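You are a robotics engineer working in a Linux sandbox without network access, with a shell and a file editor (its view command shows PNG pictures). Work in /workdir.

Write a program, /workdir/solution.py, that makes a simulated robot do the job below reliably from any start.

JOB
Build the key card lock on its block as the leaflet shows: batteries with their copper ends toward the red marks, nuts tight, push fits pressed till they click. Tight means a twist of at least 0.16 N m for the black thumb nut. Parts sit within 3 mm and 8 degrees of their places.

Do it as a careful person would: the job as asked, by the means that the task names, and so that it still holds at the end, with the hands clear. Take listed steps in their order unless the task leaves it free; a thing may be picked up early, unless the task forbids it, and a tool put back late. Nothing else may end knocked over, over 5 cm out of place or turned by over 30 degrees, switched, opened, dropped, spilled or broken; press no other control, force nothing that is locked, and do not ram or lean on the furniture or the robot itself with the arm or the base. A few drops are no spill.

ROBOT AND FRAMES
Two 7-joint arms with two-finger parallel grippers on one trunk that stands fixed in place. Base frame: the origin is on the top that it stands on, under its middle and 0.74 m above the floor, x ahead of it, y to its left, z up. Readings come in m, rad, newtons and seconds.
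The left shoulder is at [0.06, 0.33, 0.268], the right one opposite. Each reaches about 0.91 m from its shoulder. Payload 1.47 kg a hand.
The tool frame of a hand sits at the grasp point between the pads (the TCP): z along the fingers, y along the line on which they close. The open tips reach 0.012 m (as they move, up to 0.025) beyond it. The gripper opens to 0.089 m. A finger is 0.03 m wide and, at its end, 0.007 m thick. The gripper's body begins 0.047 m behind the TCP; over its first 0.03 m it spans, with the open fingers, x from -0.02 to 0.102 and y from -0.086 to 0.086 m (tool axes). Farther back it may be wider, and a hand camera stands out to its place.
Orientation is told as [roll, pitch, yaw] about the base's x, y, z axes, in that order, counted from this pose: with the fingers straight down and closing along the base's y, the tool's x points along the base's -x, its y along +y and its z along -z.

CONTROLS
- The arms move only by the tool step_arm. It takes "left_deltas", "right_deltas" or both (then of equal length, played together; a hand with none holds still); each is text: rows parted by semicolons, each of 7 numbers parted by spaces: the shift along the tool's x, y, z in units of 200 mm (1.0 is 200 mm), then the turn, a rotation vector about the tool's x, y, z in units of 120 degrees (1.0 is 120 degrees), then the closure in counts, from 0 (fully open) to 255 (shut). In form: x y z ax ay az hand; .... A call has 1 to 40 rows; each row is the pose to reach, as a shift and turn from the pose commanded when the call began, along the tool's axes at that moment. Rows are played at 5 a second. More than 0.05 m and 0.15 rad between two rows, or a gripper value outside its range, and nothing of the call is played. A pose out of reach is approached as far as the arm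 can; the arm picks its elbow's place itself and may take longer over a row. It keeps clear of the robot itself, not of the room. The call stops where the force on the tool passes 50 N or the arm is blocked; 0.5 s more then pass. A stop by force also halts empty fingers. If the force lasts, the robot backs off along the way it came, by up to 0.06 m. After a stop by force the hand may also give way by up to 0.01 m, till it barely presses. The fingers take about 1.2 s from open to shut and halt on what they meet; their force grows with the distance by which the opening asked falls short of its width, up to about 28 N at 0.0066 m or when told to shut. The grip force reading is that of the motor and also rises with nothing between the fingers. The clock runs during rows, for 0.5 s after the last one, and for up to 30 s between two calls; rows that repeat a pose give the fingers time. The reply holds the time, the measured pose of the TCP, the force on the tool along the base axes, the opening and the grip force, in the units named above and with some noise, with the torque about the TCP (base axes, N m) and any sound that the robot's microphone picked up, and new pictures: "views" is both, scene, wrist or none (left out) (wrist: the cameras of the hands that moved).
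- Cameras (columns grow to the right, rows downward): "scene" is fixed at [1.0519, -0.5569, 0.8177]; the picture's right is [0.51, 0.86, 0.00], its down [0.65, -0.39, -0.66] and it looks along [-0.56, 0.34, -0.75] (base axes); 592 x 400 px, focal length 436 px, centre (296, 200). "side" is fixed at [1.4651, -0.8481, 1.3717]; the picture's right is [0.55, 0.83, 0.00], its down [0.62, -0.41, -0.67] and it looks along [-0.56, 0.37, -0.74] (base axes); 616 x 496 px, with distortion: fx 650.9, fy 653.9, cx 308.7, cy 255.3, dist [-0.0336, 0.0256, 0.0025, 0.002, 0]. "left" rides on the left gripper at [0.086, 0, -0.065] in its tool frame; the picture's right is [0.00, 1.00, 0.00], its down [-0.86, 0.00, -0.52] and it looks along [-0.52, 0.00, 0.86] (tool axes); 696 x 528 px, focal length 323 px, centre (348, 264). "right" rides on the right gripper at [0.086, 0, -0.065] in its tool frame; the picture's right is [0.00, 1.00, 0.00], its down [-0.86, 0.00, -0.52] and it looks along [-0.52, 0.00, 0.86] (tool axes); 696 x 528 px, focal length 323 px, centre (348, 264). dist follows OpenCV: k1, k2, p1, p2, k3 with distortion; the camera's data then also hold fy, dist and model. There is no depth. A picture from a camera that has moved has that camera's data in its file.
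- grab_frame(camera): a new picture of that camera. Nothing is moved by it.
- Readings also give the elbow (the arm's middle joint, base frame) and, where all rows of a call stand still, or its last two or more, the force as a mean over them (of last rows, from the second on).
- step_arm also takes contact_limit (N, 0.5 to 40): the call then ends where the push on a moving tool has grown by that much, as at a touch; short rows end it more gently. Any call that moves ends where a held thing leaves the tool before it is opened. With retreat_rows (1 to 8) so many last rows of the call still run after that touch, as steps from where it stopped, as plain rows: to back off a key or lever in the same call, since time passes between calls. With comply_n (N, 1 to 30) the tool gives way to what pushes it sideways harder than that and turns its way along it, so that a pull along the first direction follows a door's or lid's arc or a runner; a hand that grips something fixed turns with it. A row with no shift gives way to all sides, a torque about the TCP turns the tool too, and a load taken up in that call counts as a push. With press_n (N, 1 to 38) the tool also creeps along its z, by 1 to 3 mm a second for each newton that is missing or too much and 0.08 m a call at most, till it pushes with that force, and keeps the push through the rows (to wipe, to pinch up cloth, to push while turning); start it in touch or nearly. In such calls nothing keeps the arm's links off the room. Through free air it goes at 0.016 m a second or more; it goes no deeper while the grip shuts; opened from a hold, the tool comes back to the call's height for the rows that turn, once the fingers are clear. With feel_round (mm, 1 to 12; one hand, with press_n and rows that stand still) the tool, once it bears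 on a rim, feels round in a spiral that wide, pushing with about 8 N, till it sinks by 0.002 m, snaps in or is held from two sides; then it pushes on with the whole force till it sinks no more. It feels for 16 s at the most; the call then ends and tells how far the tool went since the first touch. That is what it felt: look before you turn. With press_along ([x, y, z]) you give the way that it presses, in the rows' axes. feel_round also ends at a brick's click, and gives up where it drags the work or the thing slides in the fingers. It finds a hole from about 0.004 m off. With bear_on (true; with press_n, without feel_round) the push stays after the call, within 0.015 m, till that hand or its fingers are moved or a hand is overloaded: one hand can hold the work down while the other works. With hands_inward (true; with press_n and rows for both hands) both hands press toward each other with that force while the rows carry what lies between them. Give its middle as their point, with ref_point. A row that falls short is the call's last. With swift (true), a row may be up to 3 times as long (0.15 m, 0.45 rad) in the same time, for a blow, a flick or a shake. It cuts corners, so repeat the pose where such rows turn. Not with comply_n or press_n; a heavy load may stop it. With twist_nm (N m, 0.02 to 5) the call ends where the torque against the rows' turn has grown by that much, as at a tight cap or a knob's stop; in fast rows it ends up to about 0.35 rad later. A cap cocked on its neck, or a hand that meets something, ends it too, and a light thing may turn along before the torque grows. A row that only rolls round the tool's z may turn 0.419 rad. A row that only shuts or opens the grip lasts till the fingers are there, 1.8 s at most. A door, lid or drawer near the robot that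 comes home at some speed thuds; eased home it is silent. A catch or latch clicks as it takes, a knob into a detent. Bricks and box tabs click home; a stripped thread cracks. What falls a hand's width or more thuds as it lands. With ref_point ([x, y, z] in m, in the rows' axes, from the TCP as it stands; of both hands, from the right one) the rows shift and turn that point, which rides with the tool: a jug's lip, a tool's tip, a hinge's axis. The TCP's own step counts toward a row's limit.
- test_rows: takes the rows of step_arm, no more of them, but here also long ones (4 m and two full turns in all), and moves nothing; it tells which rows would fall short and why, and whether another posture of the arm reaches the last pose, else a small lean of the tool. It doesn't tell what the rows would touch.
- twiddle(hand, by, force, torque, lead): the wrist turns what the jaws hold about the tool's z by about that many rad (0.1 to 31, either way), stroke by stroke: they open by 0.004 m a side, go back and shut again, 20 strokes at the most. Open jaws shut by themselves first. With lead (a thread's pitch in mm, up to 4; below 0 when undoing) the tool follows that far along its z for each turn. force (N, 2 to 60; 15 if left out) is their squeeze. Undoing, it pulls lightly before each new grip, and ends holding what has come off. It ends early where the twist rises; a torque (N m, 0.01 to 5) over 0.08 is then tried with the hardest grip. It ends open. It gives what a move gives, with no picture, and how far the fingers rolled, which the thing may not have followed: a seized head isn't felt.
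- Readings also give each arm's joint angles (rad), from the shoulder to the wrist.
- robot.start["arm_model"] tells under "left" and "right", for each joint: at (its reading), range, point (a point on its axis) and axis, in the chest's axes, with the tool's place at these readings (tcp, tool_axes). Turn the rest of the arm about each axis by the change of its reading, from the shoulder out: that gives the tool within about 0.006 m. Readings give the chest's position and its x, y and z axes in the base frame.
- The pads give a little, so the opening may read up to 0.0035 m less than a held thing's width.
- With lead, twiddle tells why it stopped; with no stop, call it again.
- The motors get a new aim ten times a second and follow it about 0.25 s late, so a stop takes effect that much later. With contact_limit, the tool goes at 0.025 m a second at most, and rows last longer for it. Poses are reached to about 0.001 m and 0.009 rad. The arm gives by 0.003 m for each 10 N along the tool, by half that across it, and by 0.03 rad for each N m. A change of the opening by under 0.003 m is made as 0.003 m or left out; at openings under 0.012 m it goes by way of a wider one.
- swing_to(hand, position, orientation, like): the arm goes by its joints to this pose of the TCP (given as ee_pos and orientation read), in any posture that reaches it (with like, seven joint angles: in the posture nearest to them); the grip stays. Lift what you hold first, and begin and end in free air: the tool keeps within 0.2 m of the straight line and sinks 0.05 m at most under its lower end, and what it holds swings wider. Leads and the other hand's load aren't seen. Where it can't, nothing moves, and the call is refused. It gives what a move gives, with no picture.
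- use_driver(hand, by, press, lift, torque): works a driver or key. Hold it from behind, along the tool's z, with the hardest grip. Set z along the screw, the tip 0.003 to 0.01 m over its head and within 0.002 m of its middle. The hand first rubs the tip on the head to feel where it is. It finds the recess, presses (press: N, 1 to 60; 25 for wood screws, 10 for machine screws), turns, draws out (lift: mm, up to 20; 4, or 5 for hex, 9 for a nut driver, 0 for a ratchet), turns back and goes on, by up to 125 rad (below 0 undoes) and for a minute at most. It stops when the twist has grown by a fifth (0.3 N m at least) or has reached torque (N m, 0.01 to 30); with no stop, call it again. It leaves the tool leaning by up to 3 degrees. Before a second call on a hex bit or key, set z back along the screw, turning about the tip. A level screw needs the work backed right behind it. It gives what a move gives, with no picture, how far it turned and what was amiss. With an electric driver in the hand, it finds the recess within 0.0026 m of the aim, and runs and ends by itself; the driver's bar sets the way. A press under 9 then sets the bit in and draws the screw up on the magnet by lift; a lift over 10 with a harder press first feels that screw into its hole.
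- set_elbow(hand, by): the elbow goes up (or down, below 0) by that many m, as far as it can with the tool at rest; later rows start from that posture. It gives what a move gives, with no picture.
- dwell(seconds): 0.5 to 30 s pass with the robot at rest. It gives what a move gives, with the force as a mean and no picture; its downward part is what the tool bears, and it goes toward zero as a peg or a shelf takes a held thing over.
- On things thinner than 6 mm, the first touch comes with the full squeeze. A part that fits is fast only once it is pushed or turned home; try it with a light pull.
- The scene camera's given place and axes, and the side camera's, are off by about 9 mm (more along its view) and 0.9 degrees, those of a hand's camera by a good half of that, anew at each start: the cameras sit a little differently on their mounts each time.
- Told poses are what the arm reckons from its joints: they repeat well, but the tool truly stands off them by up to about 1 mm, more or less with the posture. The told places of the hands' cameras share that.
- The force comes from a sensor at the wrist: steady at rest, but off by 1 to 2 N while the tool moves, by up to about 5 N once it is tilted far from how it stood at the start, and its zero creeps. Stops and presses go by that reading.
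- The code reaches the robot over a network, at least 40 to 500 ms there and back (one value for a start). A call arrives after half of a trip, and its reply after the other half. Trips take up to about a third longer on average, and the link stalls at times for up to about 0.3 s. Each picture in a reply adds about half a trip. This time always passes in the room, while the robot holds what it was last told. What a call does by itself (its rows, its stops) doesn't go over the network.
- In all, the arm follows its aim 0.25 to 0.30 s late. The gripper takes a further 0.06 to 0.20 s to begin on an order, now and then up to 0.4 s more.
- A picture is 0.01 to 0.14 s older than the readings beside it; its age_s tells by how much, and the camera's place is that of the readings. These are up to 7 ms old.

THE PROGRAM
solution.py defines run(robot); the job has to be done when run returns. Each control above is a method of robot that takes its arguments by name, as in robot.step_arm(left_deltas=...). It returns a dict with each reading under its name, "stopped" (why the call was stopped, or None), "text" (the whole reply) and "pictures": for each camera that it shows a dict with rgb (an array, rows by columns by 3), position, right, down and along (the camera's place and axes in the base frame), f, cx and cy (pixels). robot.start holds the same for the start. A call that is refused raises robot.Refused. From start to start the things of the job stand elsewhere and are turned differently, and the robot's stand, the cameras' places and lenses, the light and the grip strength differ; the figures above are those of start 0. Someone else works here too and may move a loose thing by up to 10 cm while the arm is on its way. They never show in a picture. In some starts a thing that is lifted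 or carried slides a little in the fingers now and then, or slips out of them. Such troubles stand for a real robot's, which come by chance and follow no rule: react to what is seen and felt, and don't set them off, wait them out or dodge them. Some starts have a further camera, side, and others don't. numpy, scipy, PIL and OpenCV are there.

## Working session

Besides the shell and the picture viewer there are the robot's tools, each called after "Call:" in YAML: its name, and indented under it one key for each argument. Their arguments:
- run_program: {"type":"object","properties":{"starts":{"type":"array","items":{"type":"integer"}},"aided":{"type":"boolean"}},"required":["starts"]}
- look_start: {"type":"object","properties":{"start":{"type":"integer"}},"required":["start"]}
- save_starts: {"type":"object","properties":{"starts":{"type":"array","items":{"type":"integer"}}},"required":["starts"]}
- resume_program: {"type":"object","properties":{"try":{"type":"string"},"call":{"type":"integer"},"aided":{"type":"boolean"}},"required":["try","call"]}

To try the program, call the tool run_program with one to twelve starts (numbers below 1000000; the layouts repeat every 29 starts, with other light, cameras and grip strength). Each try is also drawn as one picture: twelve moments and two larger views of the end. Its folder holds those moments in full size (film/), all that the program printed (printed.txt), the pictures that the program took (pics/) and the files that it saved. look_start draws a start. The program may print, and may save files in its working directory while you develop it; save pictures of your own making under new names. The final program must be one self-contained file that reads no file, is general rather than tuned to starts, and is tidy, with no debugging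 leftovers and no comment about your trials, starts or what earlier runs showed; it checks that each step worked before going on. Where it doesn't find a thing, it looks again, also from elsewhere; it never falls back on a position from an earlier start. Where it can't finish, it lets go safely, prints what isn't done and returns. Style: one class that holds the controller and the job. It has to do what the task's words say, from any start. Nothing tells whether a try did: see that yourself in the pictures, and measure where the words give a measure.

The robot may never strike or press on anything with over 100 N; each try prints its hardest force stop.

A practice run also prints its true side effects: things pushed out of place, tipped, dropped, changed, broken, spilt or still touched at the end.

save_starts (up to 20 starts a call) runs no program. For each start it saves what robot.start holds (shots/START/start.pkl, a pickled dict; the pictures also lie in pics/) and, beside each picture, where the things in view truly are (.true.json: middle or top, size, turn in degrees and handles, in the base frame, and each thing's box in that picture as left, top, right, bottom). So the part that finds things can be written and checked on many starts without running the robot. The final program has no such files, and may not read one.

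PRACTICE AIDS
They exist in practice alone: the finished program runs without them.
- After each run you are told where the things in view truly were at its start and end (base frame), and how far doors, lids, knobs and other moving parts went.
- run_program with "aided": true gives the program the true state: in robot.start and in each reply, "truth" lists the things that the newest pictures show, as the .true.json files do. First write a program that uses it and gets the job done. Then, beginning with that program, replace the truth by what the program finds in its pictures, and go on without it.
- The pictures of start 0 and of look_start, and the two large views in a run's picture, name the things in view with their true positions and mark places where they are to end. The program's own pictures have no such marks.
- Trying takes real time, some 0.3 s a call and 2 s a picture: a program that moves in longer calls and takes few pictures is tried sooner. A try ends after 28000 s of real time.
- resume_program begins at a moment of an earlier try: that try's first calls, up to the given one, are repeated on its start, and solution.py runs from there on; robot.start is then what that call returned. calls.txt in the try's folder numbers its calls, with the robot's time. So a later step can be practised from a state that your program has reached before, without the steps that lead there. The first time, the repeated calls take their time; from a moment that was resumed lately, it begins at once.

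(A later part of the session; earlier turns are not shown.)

```bash
cd /workdir && ls dev runs && wc -l dev/*.py
```

```text
dev:
base0.py
blockfit.pkl
blockfit2.pkl
build.sh
fitall.py
fitlib.py
fitparts.py
geo.py
mos.py
partfit.pkl
parts0.py
s1_geo.py
s2_kit.py
s3_vision.py
s4_arm.py
s5_job.py
sheet.py
sol.py
t_plan.py
xdev.py

runs:
003_start6
004_start0
005_start0
006_start0
007_start0
008_start0
009_start0
010_start0
011_start0
012_start0
013_start0
014_start0
015_start0
016_start0
    88 dev/base0.py
    12 dev/fitall.py
    60 dev/fitlib.py
    32 dev/fitparts.py
   232 dev/geo.py
    13 dev/mos.py
    40 dev/parts0.py
   213 dev/s1_geo.py
   123 dev/s2_kit.py
   198 dev/s3_vision.py
   116 dev/s4_arm.py
   336 dev/s5_job.py
    11 dev/sheet.py
   986 dev/sol.py
    27 dev/t_plan.py
   143 dev/xdev.py
  2630 total
```

```bash
cd /workdir && cat dev/s1_geo.py dev/s2_kit.py
```

```text
"""Builds the key card lock on its test block.

Every thing of the kit is known by its shape, made of boxes and cylinders. The shapes are matched to the
pictures, first by their colours to find them and then by their edges to measure them. The hand cameras are
calibrated on the block. Lengths are in metres, except in the tables of shapes, which are in millimetres.
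"""
from functools import lru_cache
from types import SimpleNamespace

import cv2
import numpy as np
from scipy.spatial.transform import Rotation

MM = 1e-3
DEG = np.pi / 180
DOWN = np.diag([-1.0, 1.0, -1.0])


# ---------------------------------------------------------------- frames

def rot(vector):
    return cv2.Rodrigues(np.asarray(vector, float))[0]


def rotvec(matrix):
    return Rotation.from_matrix(matrix[:3, :3]).as_rotvec()


def pose(xyz=(0, 0, 0), turn=(0, 0, 0)):
    frame = np.eye(4)
    frame[:3, :3] = turn if np.ndim(turn) == 2 else rot(turn)
    frame[:3, 3] = xyz
    return frame


def flat(x, y, z, yaw=0.0):
    return pose((x, y, z), (0, 0, yaw))


def inv(frame):
    return pose(-frame[:3, :3].T @ frame[:3, 3], frame[:3, :3].T)


def apply(frame, points):
    return np.asarray(points, float) @ frame[:3, :3].T + frame[:3, 3]


def raised(frame, by):
    return pose((0, 0, by)) @ frame


def yaw_of(frame):
    return np.arctan2(frame[1, 0], frame[0, 0])


def slant(direction):
    """Angle between a direction and straight down."""
    return np.arccos(np.clip(-direction[2] / np.linalg.norm(direction), -1, 1))


def wrap(angle):
    return (angle + np.pi) % (2 * np.pi) - np.pi


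def gap(a, b):
    """Distance and angle between two poses."""
    return np.linalg.norm(a[:3, 3] - b[:3, 3]), np.linalg.norm(rotvec(inv(a) @ b))


def between(a, b, share):
    step = inv(a) @ b
    return a @ pose(step[:3, 3] * share, rotvec(step) * share)


# ---------------------------------------------------------------- shapes

# colour facing up, colour facing sideways, and whether the colour holds in any light (bare steel mirrors the room)
PAINT = {
    'mat': ((132, 140, 122), (90, 95, 80), 1), 'wood': ((105, 62, 35), (40, 25, 15), 1),
    'plate': ((190, 190, 186), (120, 120, 116), 1), 'black': ((30, 29, 28), (12, 12, 11), 1),
    'red': ((215, 65, 35), (120, 30, 15), 1), 'white': ((225, 215, 205), (200, 195, 190), 1),
    'blue': ((60, 130, 195), (35, 85, 135), 1), 'copper': ((115, 55, 15), (80, 45, 12), 1),
    'green': ((10, 140, 65), (5, 60, 25), 1), 'orange': ((225, 135, 45), (135, 65, 12), 1),
    'steel': ((105, 92, 85), (110, 115, 100), 0), 'brass': ((105, 72, 10), (80, 65, 8), 1),
    'bronze': ((95, 72, 42), (72, 62, 32), 1), 'grey': ((55, 52, 52), (16, 16, 15), 1),
    'pine': ((200, 165, 120), (130, 100, 60), 1), 'hole': ((45, 45, 40), (45, 45, 40), 1),
}
PAINTS = list(PAINT)
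FACING_UP, FACING_SIDE, STEADY = (np.array([PAINT[name][k] for name in PAINTS], float) for k in range(3))


def box(x0, x1, y0, y1, z0, z1, paint, weight=1.0):
    """A solid; its weight tells how much its edges count in a fit."""
    low, high = np.sort([[x0, y0, z0], [x1, y1, z1]], axis=0) * MM
    return low, high, -1, PAINTS.index(paint), weight


def cylinder(axis, u, v, radius, start, end, paint, weight=1.0):
    low, high = [u - radius, v - radius], [u + radius, v + radius]
    low.insert(axis, start)
    high.insert(axis, end)
    return np.array(low) * MM, np.array(high) * MM, axis, PAINTS.index(paint), weight


def rim(x0, x1, y, wall, z0, z1, paint, weight=1.0):
    return [box(x0, x0 + wall, -y, y, z0, z1, paint, weight), box(x1 - wall, x1, -y, y, z0, z1, paint, weight),
            box(x0, x1, -y, wall - y, z0, z1, paint, weight), box(x0, x1, y - wall, y, z0, z1, paint, weight)]


def make_shape(solids, spacing=1.2 * MM):
    """A rigid thing, with points spread along the sharp edges of its solids."""
    low, high, axis, paint, weight = (np.array(column) for column in zip(*solids))
    mid, half, centre = (low + high) / 2, (high - low) / 2, (low.min(0) + high.max(0)) / 2
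    counts = np.maximum(2, np.round(2 * half / spacing)).astype(int)
    points, tangents, owner, unit = [np.zeros((0, 3))], [np.zeros((0, 3))], [], np.eye(3)
    for k in np.flatnonzero(weight > 0):
        for a in (range(3) if axis[k] < 0 else [axis[k]]):
            b, c = (a + 1) % 3, (a + 2) % 3
            if axis[k] < 0:
                run = spread(counts[k, a]) * half[k, a] * unit[a]
                lines = [(run + sb * half[k, b] * unit[b] + sc * half[k, c] * unit[c], np.tile(unit[a], (len(run), 1)))
                         for sb in (-1, 1) for sc in (-1, 1)]
            else:
                angle = np.pi * spread(3 * counts[k, b] + 4)
                ring = half[k, b] * (np.cos(angle) * unit[b] + np.sin(angle) * unit[c])
                lines = [(ring + side * half[k, a] * unit[a], np.cos(angle) * unit[c] - np.sin(angle) * unit[b])
                         for side in (-1, 1)]
            for line, tangent in lines:
                points.append(mid[k] + line)
                tangents.append(tangent)
                owner += [k] * len(line)
    return SimpleNamespace(mid=mid, half=half, axis=axis, paint=paint, weight=weight, counts=counts, centre=centre,
                           low=low.min(0), high=high.max(0), radius=np.linalg.norm(high.max(0) - centre),
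                           points=np.vstack(points), tangents=np.vstack(tangents), owner=np.array(owner, int))


def spread(count):
    return ((np.arange(count) + 0.5) / count * 2 - 1)[:, None]


def edge_points(shape, eye):
    """Points on the sharp edges and on the outlines of the cylinders as seen from eye."""
    points, tangents, owner = [shape.points], [shape.tangents], [shape.owner]
    for k in np.flatnonzero((shape.weight > 0) & (shape.axis >= 0)):
        a = shape.axis[k]
        along, count = np.eye(3)[a], shape.counts[k, a]
        out = (eye - shape.mid[k]) * (1 - along)
        ratio = shape.half[k, (a + 1) % 3] / (np.linalg.norm(out) + 1e-9)
        cos = min(1.0, ratio)
        for side in (-1, 1):
            outline = (cos * out + side * np.sqrt(1 - cos * cos) * np.cross(along, out)) * ratio
            points.append(shape.mid[k] + outline + spread(count) * shape.half[k, a] * along)
            tangents.append(np.tile(along, (count, 1)))
            owner.append(np.full(count, k))
    return np.vstack(points), np.vstack(tangents), np.concatenate(owner)


def cast(shape, eye, rays):
    """Distance, solid and surface normal at which each unit ray from eye first meets the shape."""
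    best, which, normal = np.full(len(rays), np.inf), np.zeros(len(rays), int), np.zeros((len(rays), 3))
    for k, axis in enumerate(shape.axis):
        to, half = shape.mid[k] - eye, shape.half[k]
        near = np.flatnonzero(to @ to - np.maximum(rays @ to, 0) ** 2 <= half @ half)
        if not len(near):
            continue
        ray = rays[near] + 1e-12
        enter, leave = (to - np.sign(ray) * half) / ray, (to + np.sign(ray) * half) / ray
        b, c = (axis + 1) % 3, (axis + 2) % 3
        if axis >= 0:
            square, dot = ray[:, b] ** 2 + ray[:, c] ** 2, ray[:, b] * to[b] + ray[:, c] * to[c]
            rest = dot * dot - square * (to[b] ** 2 + to[c] ** 2 - half[b] ** 2)
            root = np.sqrt(np.maximum(rest, 0))
            enter[:, b] = enter[:, c] = np.where(rest > 0, (dot - root) / square, np.inf)
            leave[:, b] = leave[:, c] = (dot + root) / square
        distance, face = enter.max(1), enter.argmax(1)
        hit = (distance < leave.min(1)) & (distance > 0) & (distance < best[near])
        distance, face, ray, near = distance[hit], face[hit], ray[hit], near[hit]
        facing = -np.eye(3)[face] * np.sign(ray)
        if axis >= 0:
            outward = (ray * distance[:, None] - to) * (1 - np.eye(3)[axis]) / half[b]
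            facing = np.where((face == axis)[:, None], facing, outward)
        best[near], which[near], normal[near] = distance, k, facing
    return best, which, normal


def distances(scene, points, beyond=0.08):
    """Signed distance of each point from the nearest thing of a scene, a list of (shape, pose)."""
    least = np.full(len(points), beyond)
    for shape, frame in scene:
        local = apply(inv(frame), points)
        near = np.flatnonzero((np.maximum(shape.low - local, local - shape.high) < beyond).all(1))
        offset = np.abs(local[near, None] - shape.mid)
        out = offset - shape.half
        for k in np.flatnonzero(shape.axis >= 0):
            b, c = (shape.axis[k] + 1) % 3, (shape.axis[k] + 2) % 3
            out[:, k, b], out[:, k, c] = np.hypot(offset[:, k, b], offset[:, k, c]) - shape.half[k, b], -1
        signed = np.linalg.norm(np.maximum(out, 0), axis=2) + np.minimum(out.max(2), 0)
        least[near] = np.minimum(least[near], signed.min(1))
    return least


def outline(scene, most=300):
    return np.vstack([apply(frame, shape.points[::len(shape.points) // most + 1]) for shape, frame in scene])


def riding(load, tool):
    return [(shape, tool @ frame) for shape, frame in load]


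def clearance(scene, other):
    return min(distances(scene, outline(other)).min(), distances(other, outline(scene)).min())


# ---------------------------------------------------------------- the kit and the gripper

MAT_TOP = 0.008
BOTH = (-1, 1)

BLOCK = make_shape([
    box(-179.5, 179.5, -47.5, 47.5, 0, 40.3, 'wood', 0.3), box(-157.5, 157.5, -24.9, 24.9, 40.3, 44, 'plate', 0.6),
    *rim(-140, -14.5, 23.3, 3.4, 44, 47.5, 'plate', 0.5), *rim(16, 27.8, 15.35, 2.8, 44, 50.6, 'black', 2),
    *rim(46, 68, 19, 2.7, 44, 48.5, 'plate'), cylinder(2, 99, 0, 16.3, 44, 47.3, 'plate'),
    *[cylinder(2, -2.1, 16 * side, 2.7, 44, 50.4, 'brass') for side in BOTH],
    *[cylinder(2, 78.5, 7.2 * side, 1.9, 44, 55, 'plate') for side in BOTH],
    *[cylinder(2, x, 0, 4.45, 44, 71, 'plate') for x in (-149.4, 39)],
    *[cylinder(2, x, 0, 2.45, 71, 85, 'steel') for x in (-149.4, 39)], cylinder(2, 138, 0, 3, 44, 83, 'steel')])

SHAPES = {
    'holder': make_shape([
        box(-59.3, 59.3, -19.5, 19.5, 0, 3.7, 'black'), box(-2.25, 2.25, -19.5, 19.5, 0, 15.3, 'black'),
        box(-59.3, 59.3, -0.9, 0.9, 0, 10, 'black'), box(54.8, 59.3, -19.5, 19.5, 15.5, 15.8, 'red'),
        *[box(54.8 * end, 59.3 * end, -19.5, 19.5, 0, 15.5, 'black') for end in BOTH],
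        *[box(x0, x1, 17.5 * side, 19.5 * side, 0, 10.4, 'black') for side in BOTH
          for x0, x1 in ((-59.3, -40.8), (-16.4, 16.4), (40.8, 59.3))],
        *[box(x - dx, x + dx, 9.05 * side - dy, 9.05 * side + dy, 3.7, top, paint) for side in BOTH
          for x in (-16.25, 40.9) for dx, dy, top, paint in ((7.85, 4.3, 3.75, 'red'), (4, 1, 3.8, 'white'),
                                                             (1, 4, 3.8, 'white'))],
        *[box(x - 3.5, x + 3.5, 8.05 * side, 10.05 * side, 3.7, 3.8, 'white') for side in BOTH
          for x in (-43.35, 13.75)]]),
    'battery': make_shape([
        cylinder(0, 0, 7, 6.9, -24.8, 10.1, 'blue'), cylinder(0, 0, 7, 6.9, 10.1, 22.5, 'copper'),
        cylinder(0, 0, 7, 6.7, 22.5, 23.1, 'blue', 0.3), cylinder(0, 0, 7, 2.5, 23.1, 25, 'steel', 0)]),
    'reader': make_shape([
        box(-18, 18, -21, 21, 8.4, 10, 'green'), box(-15, 5, -11, 11, 10, 20.7, 'steel'),
        box(8.5, 13.5, -12, 12, 2, 8.4, 'black', 0),
        *[box(x - 2.5, x + 2.5, 14 * side, 18 * side, 10, 11.2, 'black') for side in BOTH for x in (-10.5, -1.5)]]),
    'motor': make_shape([
        box(-7.9, 7.9, -16, 16, 0, 3.2, 'orange'), box(-7.95, 7.95, -16, -4.1, 3.2, 17.6, 'orange'),
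        box(-7, 7, -4.1, 14.5, 3.2, 15.2, 'steel', 0.2)]),
    'follower': make_shape([
        cylinder(2, 0, 0, 12.7, 0, 13, 'brass'), box(-23.9, -11.5, -3.85, 3.85, 5, 13, 'brass', 2),
        box(-4.2, 4.2, -4.2, 4.2, 13, 13.02, 'hole', 0.5)]),
    'spindle': make_shape([box(-4, 4, -4, 4, 0, 50.3, 'steel'), cylinder(2, 0, 0, 8.4, 22.5, 26, 'steel')]),
    'cover': make_shape([
        box(-162, 162, -29, 29, 0, 34, 'bronze'), box(-80, 10, -22, 22, 34, 34.4, 'black'),
        cylinder(2, -35, 0, 5.8, 34, 34.45, 'white'), box(-73.1, -70.9, -9, 9, 34, 34.45, 'green'),
        *[cylinder(2, x, 0, radius, 34, 34.02, 'black') for x, radius in ((-149.3, 3.4), (39, 3.4), (99, 6.5),
                                                                          (138, 3.9))]]),
    'nut': make_shape([cylinder(2, 0, 0, 11.15, 0, 11.5, 'grey'), cylinder(2, 0, 0, 9.3, 11.5, 14, 'grey')]),
    'turn': make_shape([cylinder(2, 0, 0, 12.8, 0, 9.3, 'steel'), box(-12.5, 12.5, -3.35, 3.35, 9.3, 23, 'steel')]),
    'lever': make_shape([cylinder(2, 0, 0, 11.9, 0, 19, 'steel'), cylinder(2, 0, 0, 10, 19, 42.4, 'steel'),
                         cylinder(1, 0, 33, 9, -107.3, 0, 'steel')]),
}

# the wooden rests on which some parts lie ready, in the frames of these parts
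RESTS = {
    'battery': make_shape([box(14.5 * end, 23 * end, 7.5 * side, 11 * side, 0, 3, 'pine', 0)
                           for end in BOTH for side in BOTH]),
    'reader': make_shape([box(-15, -10, -17, 17, 0, 8.4, 'pine', 0)]),
    'spindle': make_shape([box(-10.7, 10.7, -10.7, 10.7, 0, 18, 'pine')]),
    'lever': make_shape([box(-15, 15, -99, -87, 0, 24, 'pine', 0)]),
}

# the room behind the block that is left to the leaflet on its stand, in the block's frame
LEAFLET = make_shape([box(-420, 420, 100 + 0.56 * z, 440, z - 8, z + 22, 'white') for z in range(0, 270, 30)], 25 * MM)
COLUMN = make_shape([cylinder(2, 0, 0, 70, 0, 330, 'white')], 15 * MM)


def grip(closing, *bounds, spin=None):
    """The pads meet the faces of a box that lie across the closing axis; they may be spun about a round axis."""
    low, high = np.reshape(bounds, (3, 2)).T * MM
    half = (high - low) / 2 * (1 - np.eye(3)[closing])
    patch = np.stack(np.meshgrid(*(np.linspace(-size, size, 7 if size else 1) for size in half)), -1).reshape(-1, 3)
    return SimpleNamespace(centre=(low + high) / 2, width=(high - low)[closing], closing=np.eye(3)[closing],
                           patch=patch, spin=None if spin is None else np.eye(3)[spin])


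def kind(seats, grips, floor, entry, rest, button=None, alike=(2, 1)):
    """How a kind of part goes on.

    The fingertips stay above floor. The part can first meet its seat when it is entry above it, and once it has
    entered it stops rest above it. A push fit is pressed at its button. alike is an axis and the number of turns
    about it after which the part is the same."""
    return SimpleNamespace(seats=[pose(np.array(seat) * MM) for seat in seats], grips=grips, floor=floor * MM,
                           entry=entry * MM, rest=rest * MM, button=button and np.array(button) * MM,
                           alike=[rot(np.eye(3)[alike[0]] * 2 * np.pi * k / alike[1]) for k in range(alike[1])])


# in the order of the leaflet
KINDS = {
    'holder': kind([(-77.2, 0, 43.7)], [grip(1, -12, 12, -19.6, 19.6, 7, 15)], 5, 4, 1, (0, 0, 15.3)),
    'battery': kind([(-77.4 + x, y, 47.4) for y in (-9.05, 9.05) for x in (-28.55, 28.55)],
                    [grip(1, -12, 12, -6.9, 6.9, 7, 7, spin=0)], 3.5, 12, 7.3, (0, 0, 13.6), (0, 24)),
    'reader': kind([(10.8, 0, 42.2)], [grip(1, -9, 15, -11, 11, 16, 20.7)], 13, 7, 6, (0, 0, 20.7)),
    'motor': kind([(57, 0, 43.5)], [grip(1, -7, 7, -16, 16, 9, 15)], 6, 5, 1, (0, -9, 17.6)),
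    'follower': kind([(99, 0, 43.5)], [grip(1, 0, 0, -12.9, 12.9, 6, 13)], 4.5, 7, 0),
    'spindle': kind([(99, 0, 43.5)], [grip(axis, -4, 4, -4, 4, 32, 50) for axis in (0, 1)], 28, 14, 0, alike=(2, 4)),
    'cover': kind([(0, 0, 40.2)], [grip(1, -12, 12, -29, 29, 14, 32)], 8, 55, 0),
    'nut': kind([(-149.4, 0, 74.2), (39, 0, 74.2)], [grip(1, 0, 0, -10.9, 10.9, 5, 11.5, spin=2)], 3, 11, 4.8,
                alike=(2, 12)),
    'turn': kind([(138, 0, 74.5)], [grip(1, -12, 12, -4, 4, 13, 23)], 10.5, 9, 6.2, (0, 0, 23), (2, 2)),
    'lever': kind([(99, 0, 74.7)], [grip(0, -8.8, 8.8, -39, -15, 33, 33, spin=1)], 6, 20, 2, (0, 0, 42.2)),
}

FULL_OPENING = 0.0888
CAMERA = pose((0.086, 0, -0.065), np.array([[0, -0.855, -0.518], [1, 0, 0], [0, -0.518, 0.855]]))
CAMERA_LEAN = 31.2 * DEG


def tip_reach(opening):
    """How far the fingertips, which swing on links, stand beyond the tool's point at this opening."""
    return np.sqrt(0.055 ** 2 - (opening / 2 - 0.009) ** 2) - 0.0296


@lru_cache(maxsize=None)
def gripper_shape(opening_mm):
    y, tip = opening_mm / 2, tip_reach(opening_mm * MM) / MM
    solids = [box(-29, 30, -53, 53, -150, -45, 'white'), box(72, 108, -16, 16, -97, -62, 'black')]
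    for s in BOTH:
        solids += [box(-15, 15, s * y, s * (y + 7), tip - 38, tip, 'black'),
                   box(-9, 9, s * (y + 7), s * (y + 12.5), tip - 40, tip - 9, 'black'),
                   box(-15, 15, s * y, s * (y + 22), tip - 70, tip - 36, 'black'),
                   box(-9, 9, s * y, s * (y + 50), tip - 80, tip - 54, 'black')]
    return make_shape(solids, 5 * MM)
```

```bash
cd /workdir && cat dev/s3_vision.py dev/s4_arm.py
```

```text
# ---------------------------------------------------------------- pictures

def make_view(picture, correction=np.eye(4), hides=()):
    """A picture with the pose of its camera; hides lists the things that ride in front of that camera."""
    axes = Rotation.from_matrix(np.array([picture['right'], picture['down'], picture['along']]).T).as_matrix()
    rgb, f, centre = picture['rgb'], picture['f'], np.array([picture['cx'], picture['cy']]) - 0.5
    if picture.get('dist') is not None:
        lens = np.array([[f, 0, centre[0]], [0, picture.get('fy', f), centre[1]], [0, 0, 1]])
        plain = np.array([[f, 0, centre[0]], [0, f, centre[1]], [0, 0, 1]])
        rgb = cv2.undistort(rgb, lens, np.array(picture['dist'], float), None, plain)
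    told = pose(picture['position'], axes)
    return SimpleNamespace(rgb=rgb.astype(np.float32), f=f, centre=centre, told=told, camera=told @ correction,
                           hides=list(hides))


def project(view, points, camera=None):
    local = apply(inv(view.camera if camera is None else camera), points)
    return local[..., :2] / np.maximum(local[..., 2:], 1e-3) * view.f + view.centre


def rays_of(view, pixels):
    local = np.c_[(pixels - view.centre) / view.f, np.ones(len(pixels))]
    return local @ view.camera[:3, :3].T / np.linalg.norm(local, axis=1)[:, None]


def in_picture(view, pixels, margin=3):
    return ((pixels > margin) & (pixels < np.array(view.rgb.shape[1::-1]) - 1 - margin)).all(-1)


def sample(image, pixels, outside=0.0):
    """Values of an image at an array of pixels of shape (n, ..., 2)."""
    grid = pixels.reshape(len(pixels), -1, 2).astype(np.float32)
    parts = [cv2.remap(image, grid[k:k + 30000], None, cv2.INTER_LINEAR, borderValue=(outside,) * 4)
             for k in range(0, len(grid), 30000)]
    return np.concatenate(parts).reshape(pixels.shape[:-1] + image.shape[2:])


def trace(view, pixels, scene):
    """What a scene should show at these pixels: depth, paint, colour and the index of the thing (-1: the mat)."""
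    eye, rays = view.camera[:3, 3], rays_of(view, pixels)
    depth, paint = np.full(len(rays), np.inf), np.zeros(len(rays), int)
    up, owner = np.ones(len(rays)), np.full(len(rays), -1)
    for index, (shape, frame) in enumerate(scene):
        to = apply(frame, shape.centre) - eye
        near = np.flatnonzero(to @ to - np.maximum(rays @ to, 0) ** 2 <= shape.radius ** 2)
        if len(near):
            distance, which, normal = cast(shape, apply(inv(frame), eye), rays[near] @ frame[:3, :3])
            hit = distance < depth[near]
            near = near[hit]
            depth[near], paint[near], owner[near] = distance[hit], shape.paint[which[hit]], index
            up[near] = np.clip(normal[hit] @ frame[2, :3], 0, 1)
    return depth, paint, FACING_UP[paint] * up[:, None] + FACING_SIDE[paint] * (1 - up[:, None]), owner


def visible_edges(view, shape, frame, others, most=900):
    """The edge points of a shape that the view should show clearly, with the change of colour across them."""
    eye, scene = view.camera[:3, 3], [(shape, frame), *others, *view.hides]
    local, tangent, owner = edge_points(shape, apply(inv(frame), eye))
    world = apply(frame, local)
    pixel, depth = project(view, world), np.linalg.norm(world - eye, axis=1)
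    keep = np.flatnonzero(in_picture(view, pixel))
    keep = keep[::len(keep) // (5 * most) + 1]
    keep = keep[trace(view, pixel[keep], scene)[0] > depth[keep] - 0.3 * MM]
    run = project(view, world[keep] + tangent[keep] @ frame[:3, :3].T * MM) - pixel[keep]
    length = np.linalg.norm(run, axis=1) + 1e-9
    normal = run[:, ::-1] * (1, -1) / length[:, None]
    probes = pixel[keep, None] + normal[:, None] * np.array([-2.2, -0.7, 0.7, 2.2])[:, None]
    _, paint, colour, seen = trace(view, probes.reshape(-1, 2), scene)
    paint, colour, seen = paint.reshape(-1, 4), colour.reshape(-1, 4, 3), seen.reshape(-1, 4)
    change = colour[:, 2] - colour[:, 1]
    contrast = np.linalg.norm(change, axis=1)
    clutter = np.linalg.norm(colour[:, [0, 3]] - colour[:, [1, 2]], axis=2).max(1)
    good = (contrast > 14) & (clutter < 0.6 * contrast + 25) & (seen[:, 1:3] == 0).any(1)
    keep, contrast = keep[good], contrast[good]
    facing = np.minimum(1, length[good] * depth[keep] / view.f / MM)
    return SimpleNamespace(
        view=view, points=local[keep], pixel=pixel[keep], normal=normal[good], contrast=contrast,
        hue=change[good] / contrast[:, None], signed=(STEADY[paint[good, 1:3]].min(1) > 0) | (contrast > 90),
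        weight=shape.weight[owner[keep]] * facing * np.clip(contrast / 80, 0.4, 1))


def edge_strength(edges, slope):
    """How strongly colour slopes of shape (point, ..., 3) resemble the changes that the edges should show."""
    toward = np.einsum('n...c,nc->n...', slope, edges.hue)
    signed = edges.signed.reshape((-1,) + (1,) * (toward.ndim - 1))
    return np.where(signed, np.maximum(toward, 0), np.linalg.norm(slope, axis=-1))


def match_edges(edges, within):
    """Moves each edge point across its edge to the best edge of the picture within about so many pixels."""
    reach = np.ceil(max(3, 2 * within))
    across, offsets = np.arange(-reach - 1, reach + 1.1, 0.5), np.arange(-reach, reach + 0.1, 0.5)
    line = edges.pixel[:, None] + edges.normal[:, None] * across[:, None]
    run = edges.normal[:, None, ::-1] * (1, -1)
    profile = sum(sample(edges.view.rgb, line + run * side) for side in (-1, 0, 1)) / 3
    strength = edge_strength(edges, (profile[:, 4:] + profile[:, 3:-1] - profile[:, 1:-3] - profile[:, :-4]) / 2)
    inner = strength[:, 1:-1]
    crest = (inner >= strength[:, :-2]) & (inner > strength[:, 2:])
    merit = crest * np.sqrt(inner) * np.exp(-0.5 * (offsets[1:-1] / within) ** 2)
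    best, rows = merit.argmax(1) + 1, np.arange(len(merit))
    left, top, right = (strength[rows, best + k] for k in (-1, 0, 1))
    offset = offsets[best] + np.clip(0.25 * (right - left) / np.maximum(2 * top - left - right, 1e-6), -0.5, 0.5)
    edges.found = edges.pixel + edges.normal * offset[:, None]
    edges.trust = (merit.max(1) > 0) * np.clip((top - 7) / np.minimum(0.25 * edges.contrast + 3, 30), 0, 1)
    return edges


def misses(edges, frame, camera=None):
    return ((project(edges.view, apply(frame, edges.points), camera) - edges.found) * edges.normal).sum(-1)


def robust_step(residuals, weights, sigmas, start, scale):
    """One Gauss-Newton step of a fit that shrugs off outliers; sigmas hold the unknowns near zero."""
    base = residuals(start)
    slopes = np.array([(residuals(start + 1e-5 * unit) - base) / 1e-5 for unit in np.eye(len(start))]).T
    step, prior = np.zeros(len(start)), 1 / np.asarray(sigmas) ** 2
    for _ in range(5):
        weighted = slopes.T * weights / (1 + ((base + slopes @ step) / scale) ** 2)
        step = -np.linalg.solve(weighted @ slopes + np.diag(prior), weighted @ base + prior * start)
    return start + step


ON_TABLE = (0.02, 0.02, 0, 0, 0, 0.5)
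FREE = (0.01, 0.01, 0.01, 0.1, 0.1, 0.1)


def fit(views, shape, frame, others=(), sigmas=ON_TABLE, about=None, windows=(4, 2.5, 1.5, 1)):
    """Fits a shape's pose to the edges in the views.

    sigmas tell how far it may shift along and turn about the axes of the frame about (its own, if none is given).
    The result holds the pose, the share of its edges that were found, and the matched edges."""
    about, sigmas = frame if about is None else about, np.array(sigmas, float)
    free = np.flatnonzero(sigmas)

    def moved(values):
        twist = np.zeros(6)
        twist[free] = values
        return about @ pose(twist[:3], twist[3:]) @ inv(about) @ frame

    def residuals(values):
        at = moved(values)
        return np.concatenate([misses(edges, at) for edges in matched])

    values, matched = np.zeros(len(free)), []
    for within in windows:
        matched = [visible_edges(view, shape, moved(values), others) for view in views]
        matched = [match_edges(edges, within) for edges in matched if len(edges.points) > 12]
        if not matched:
            return SimpleNamespace(frame=frame, share=0.0, matched=[])
        weights = np.concatenate([edges.weight * edges.trust for edges in matched])
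        values = robust_step(residuals, weights * 80 / (80 + weights.sum()), sigmas[free], values, 0.6 * within)
    share = weights @ np.exp(-0.5 * residuals(values) ** 2) / sum(edges.weight.sum() for edges in matched)
    return SimpleNamespace(frame=moved(values), share=share, matched=matched)


def seek(view, shape, frame, others, span, turn):
    """The pose within span and turn of frame, level with it, at which the shape's edges lie best in the view."""
    edges = visible_edges(view, shape, frame, others, most=250)
    if len(edges.points) < 12:
        return frame
    pixel_size = np.linalg.norm(apply(frame, shape.centre) - view.camera[:3, 3]) / view.f
    step = max(1.5 * pixel_size, span / 12)
    blur = max(1.0, 0.6 * step / pixel_size)
    soft = cv2.GaussianBlur(view.rgb, (0, 0), blur)
    slopes = [cv2.Sobel(soft, -1, 1 - k, k, scale=blur / 4) for k in (0, 1)]
    shifts = np.arange(-np.ceil(span / step), np.ceil(span / step) + 1) * step
    shifts = np.stack(np.meshgrid(shifts, shifts, [0]), -1).reshape(-1, 3)
    turns = np.ceil(turn * shape.radius / (1.5 * step))
    full = np.minimum(0.3 * edges.contrast + 5, 35)[:, None]
    best, best_score = frame, -1
    for angle in np.linspace(-turn, turn, int(2 * turns + 1)):
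        turned = frame @ pose(shape.centre, (0, 0, angle)) @ pose(-shape.centre)
        pixels = project(view, apply(turned, edges.points)[:, None] + shifts)
        slope = sum(sample(slopes[k], pixels) * edges.normal[:, k, None, None] for k in (0, 1))
        score = edges.weight @ np.tanh(edge_strength(edges, slope) / full)
        if score.max() > best_score:
            best, best_score = pose(shifts[score.argmax()]) @ turned, score.max()
    return best


def calibrate(matched, frame):
    """The camera's offset on its hand and the block's pose that explain the block's edges in several views."""
    def unpack(values):
        return pose(values[:3], values[3:6]), frame @ flat(values[6], values[7], 0, values[8])

    def residuals(values):
        correction, block = unpack(values)
        return np.concatenate([misses(edges, block, pose(shift) @ edges.view.told @ correction)
                               for edges, shift in zip(matched, values[9:].reshape(-1, 3))])

    sigmas = [0.005] * 3 + [0.01] * 3 + [0.05, 0.05, 0.2] + [0.15 * MM] * 3 * len(matched)
    weights = np.concatenate([0.2 * edges.weight * edges.trust for edges in matched])
    values = np.zeros(len(sigmas))
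    for scale in (10, 3, 1, 0.6):
        values = robust_step(residuals, weights, sigmas, values, scale)
    return unpack(values)


# ---------------------------------------------------------------- the arms

STRETCHED = 0.40


def make_arm(start, hand):
    model, chest = start['arm_model'][hand], pose(start['chest position'], np.array(start['chest axes']).T)
    axes = np.array(model['axis']) @ chest[:3, :3].T
    tool = pose(model['tcp'], Rotation.from_matrix(np.array(model['tool_axes']).T).as_matrix())
    return SimpleNamespace(at=np.array(model['at']), limits=np.array(model['range']), tool=chest @ tool,
                           points=apply(chest, model['point']), axes=axes / np.linalg.norm(axes, axis=1)[:, None])


def forward(arm, joints):
    """The tool's pose, and the point and axis of each joint."""
    turn, shift, points, axes = np.eye(3), np.zeros(3), [], []
    for point, axis, change in zip(arm.points, arm.axes, joints - arm.at):
        points.append(turn @ point + shift)
        axes.append(turn @ axis)
        turn = turn @ rot(axis * change)
        shift = points[-1] - turn @ point
    return pose(shift, turn) @ arm.tool, np.array(points), np.array(axes)


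def posture(arm, tool):
    """Joint angles for this pose of the tool with the elbow straight up, or None if it is out of reach."""
    out = tool[:3, 3] - 0.247 * tool[:3, 2] - arm.points[0]
    if np.linalg.norm(out) > 0.79:
        return None
    joints = np.array([np.arctan2(out[1], out[0]) * arm.axes[0, 2], 0.3, 0, 1.7, 0, 1.1, 0])
    here, _, axes = forward(arm, joints)
    joints[6] = np.arctan2(np.cross(here[:3, 0], tool[:3, 0]) @ axes[6], here[:3, 0] @ tool[:3, 0])
    for _ in range(25):
        here, points, axes = forward(arm, joints)
        error = np.r_[tool[:3, 3] - here[:3, 3], 0.3 * rotvec(tool @ inv(here))]
        if np.linalg.norm(error) < 0.1 * MM:
            joints[6] = wrap(joints[6])
            return joints
        slopes = np.vstack([np.cross(axes, here[:3, 3] - points).T, 0.3 * axes.T]) * (1, 1, 0, 1, 1, 1, 1)
        step = slopes.T @ np.linalg.solve(slopes @ slopes.T + 1e-5 * np.eye(6), error)
        joints = joints + step * min(1.0, 0.5 / np.abs(step).max())
        joints[3] = max(joints[3], STRETCHED + 0.05)
    return None


def strain(arm, joints):
    """How awkward a posture is: 0 if it is easy, infinite if a joint is at its end."""
    if joints is None:
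        return np.inf
    room = np.minimum(joints - arm.limits[:, 0], arm.limits[:, 1] - joints).min()
    if room < 0.12:
        return np.inf
    return max(0.0, 0.45 / (joints[3] - STRETCHED) - 0.7) + max(0.0, 0.6 - room) + max(0.0, 0.3 - abs(joints[5]))


def link_points(arm, joints):
    """Points along the middle of the arm's links; the links are about 0.05 thick round them."""
    tool, points, _ = forward(arm, joints)
    chain = [*points[[1, 3, 5, 6]], apply(tool, (0, 0, -0.16))]
    return np.vstack([np.linspace(a, b, 10) for a, b in zip(chain, chain[1:])])


def pointing(yaw, lean=0.0):
    """The tool's axes when it points down and then leans toward its camera."""
    return rot((0, 0, yaw)) @ DOWN @ rot((0, lean, 0))


def line(start, end, step=0.035, turn=0.12):
    distance, angle = gap(start, end)
    count = max(1, int(np.ceil(max(distance / step, angle / turn))))
    return [between(start, end, k / count) for k in range(1, count + 1)]


def way_up(tool):
    """The most upward direction in which the fingers can leave a thing that lies between them."""
    up = np.array([0, 0, 1]) - tool[2, 1] * tool[:3, 1]
    return up / np.linalg.norm(up)


def grasp_axes(grip):
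    """The ways in which the tool may be turned in a grip, in the part's frame."""
    if grip.spin is None:
        across, closings = np.roll(grip.closing, 1), [grip.closing, -grip.closing]
    else:
        across, closings = grip.spin, [rot(grip.spin * angle) @ grip.closing for angle in np.arange(0, 360, 15) * DEG]
    return [np.array([across, closing, np.cross(across, closing)]).T @ rot((0, angle, 0))
            for closing in closings for angle in np.arange(0, 360, 7.5) * DEG]


def best_hold(grip, axes, floors):
    """The tool's pose on a part that gives the pads the best hold above the floors, and how good that hold is.

    Each floor is the part's pose and the height that the fingertips have to keep there."""
    aside, depth = (grid.reshape(-1, 1) * MM for grid in np.meshgrid(np.arange(-12, 13), np.arange(0, 30, 0.25)))
    tips, patch = grip.centre + aside * axes[:, 0] + depth * axes[:, 2], grip.patch @ axes
    inside = np.minimum(0.015 - np.abs(patch[:, 0] - aside), depth - patch[:, 2])
    quality = np.clip(inside / 0.003, 0, 1).mean(1)
    for frame, height in floors:
        dip = np.abs(frame[2, :3] @ axes[:, :2]) @ (0.015, grip.width / 2 + 0.012)
        quality[apply(frame, tips)[:, 2] - dip < height] = 0
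    best = np.argmax(quality - 8 * np.abs(aside[:, 0]) - 2 * np.abs(depth[:, 0] - 0.009))
    return pose(tips[best] - axes[:, 2] * tip_reach(grip.width), axes), quality[best]


def squeezed(grip, in_hand):
    """A part's pose in the hand once the fingers have centred it and turned it flat against the pads."""
    if grip.spin is None:
        closing = in_hand[:3, :3] @ grip.closing
        turn = np.cross(closing, (0, np.sign(closing[1]), 0))
    else:
        axis = in_hand[:3, :3] @ grip.spin
        turn = np.cross(axis, axis * (1, 0, 1))
    centre = apply(in_hand, grip.centre)
    return pose(centre * (1, 0, 1), turn) @ pose(-centre) @ in_hand
```

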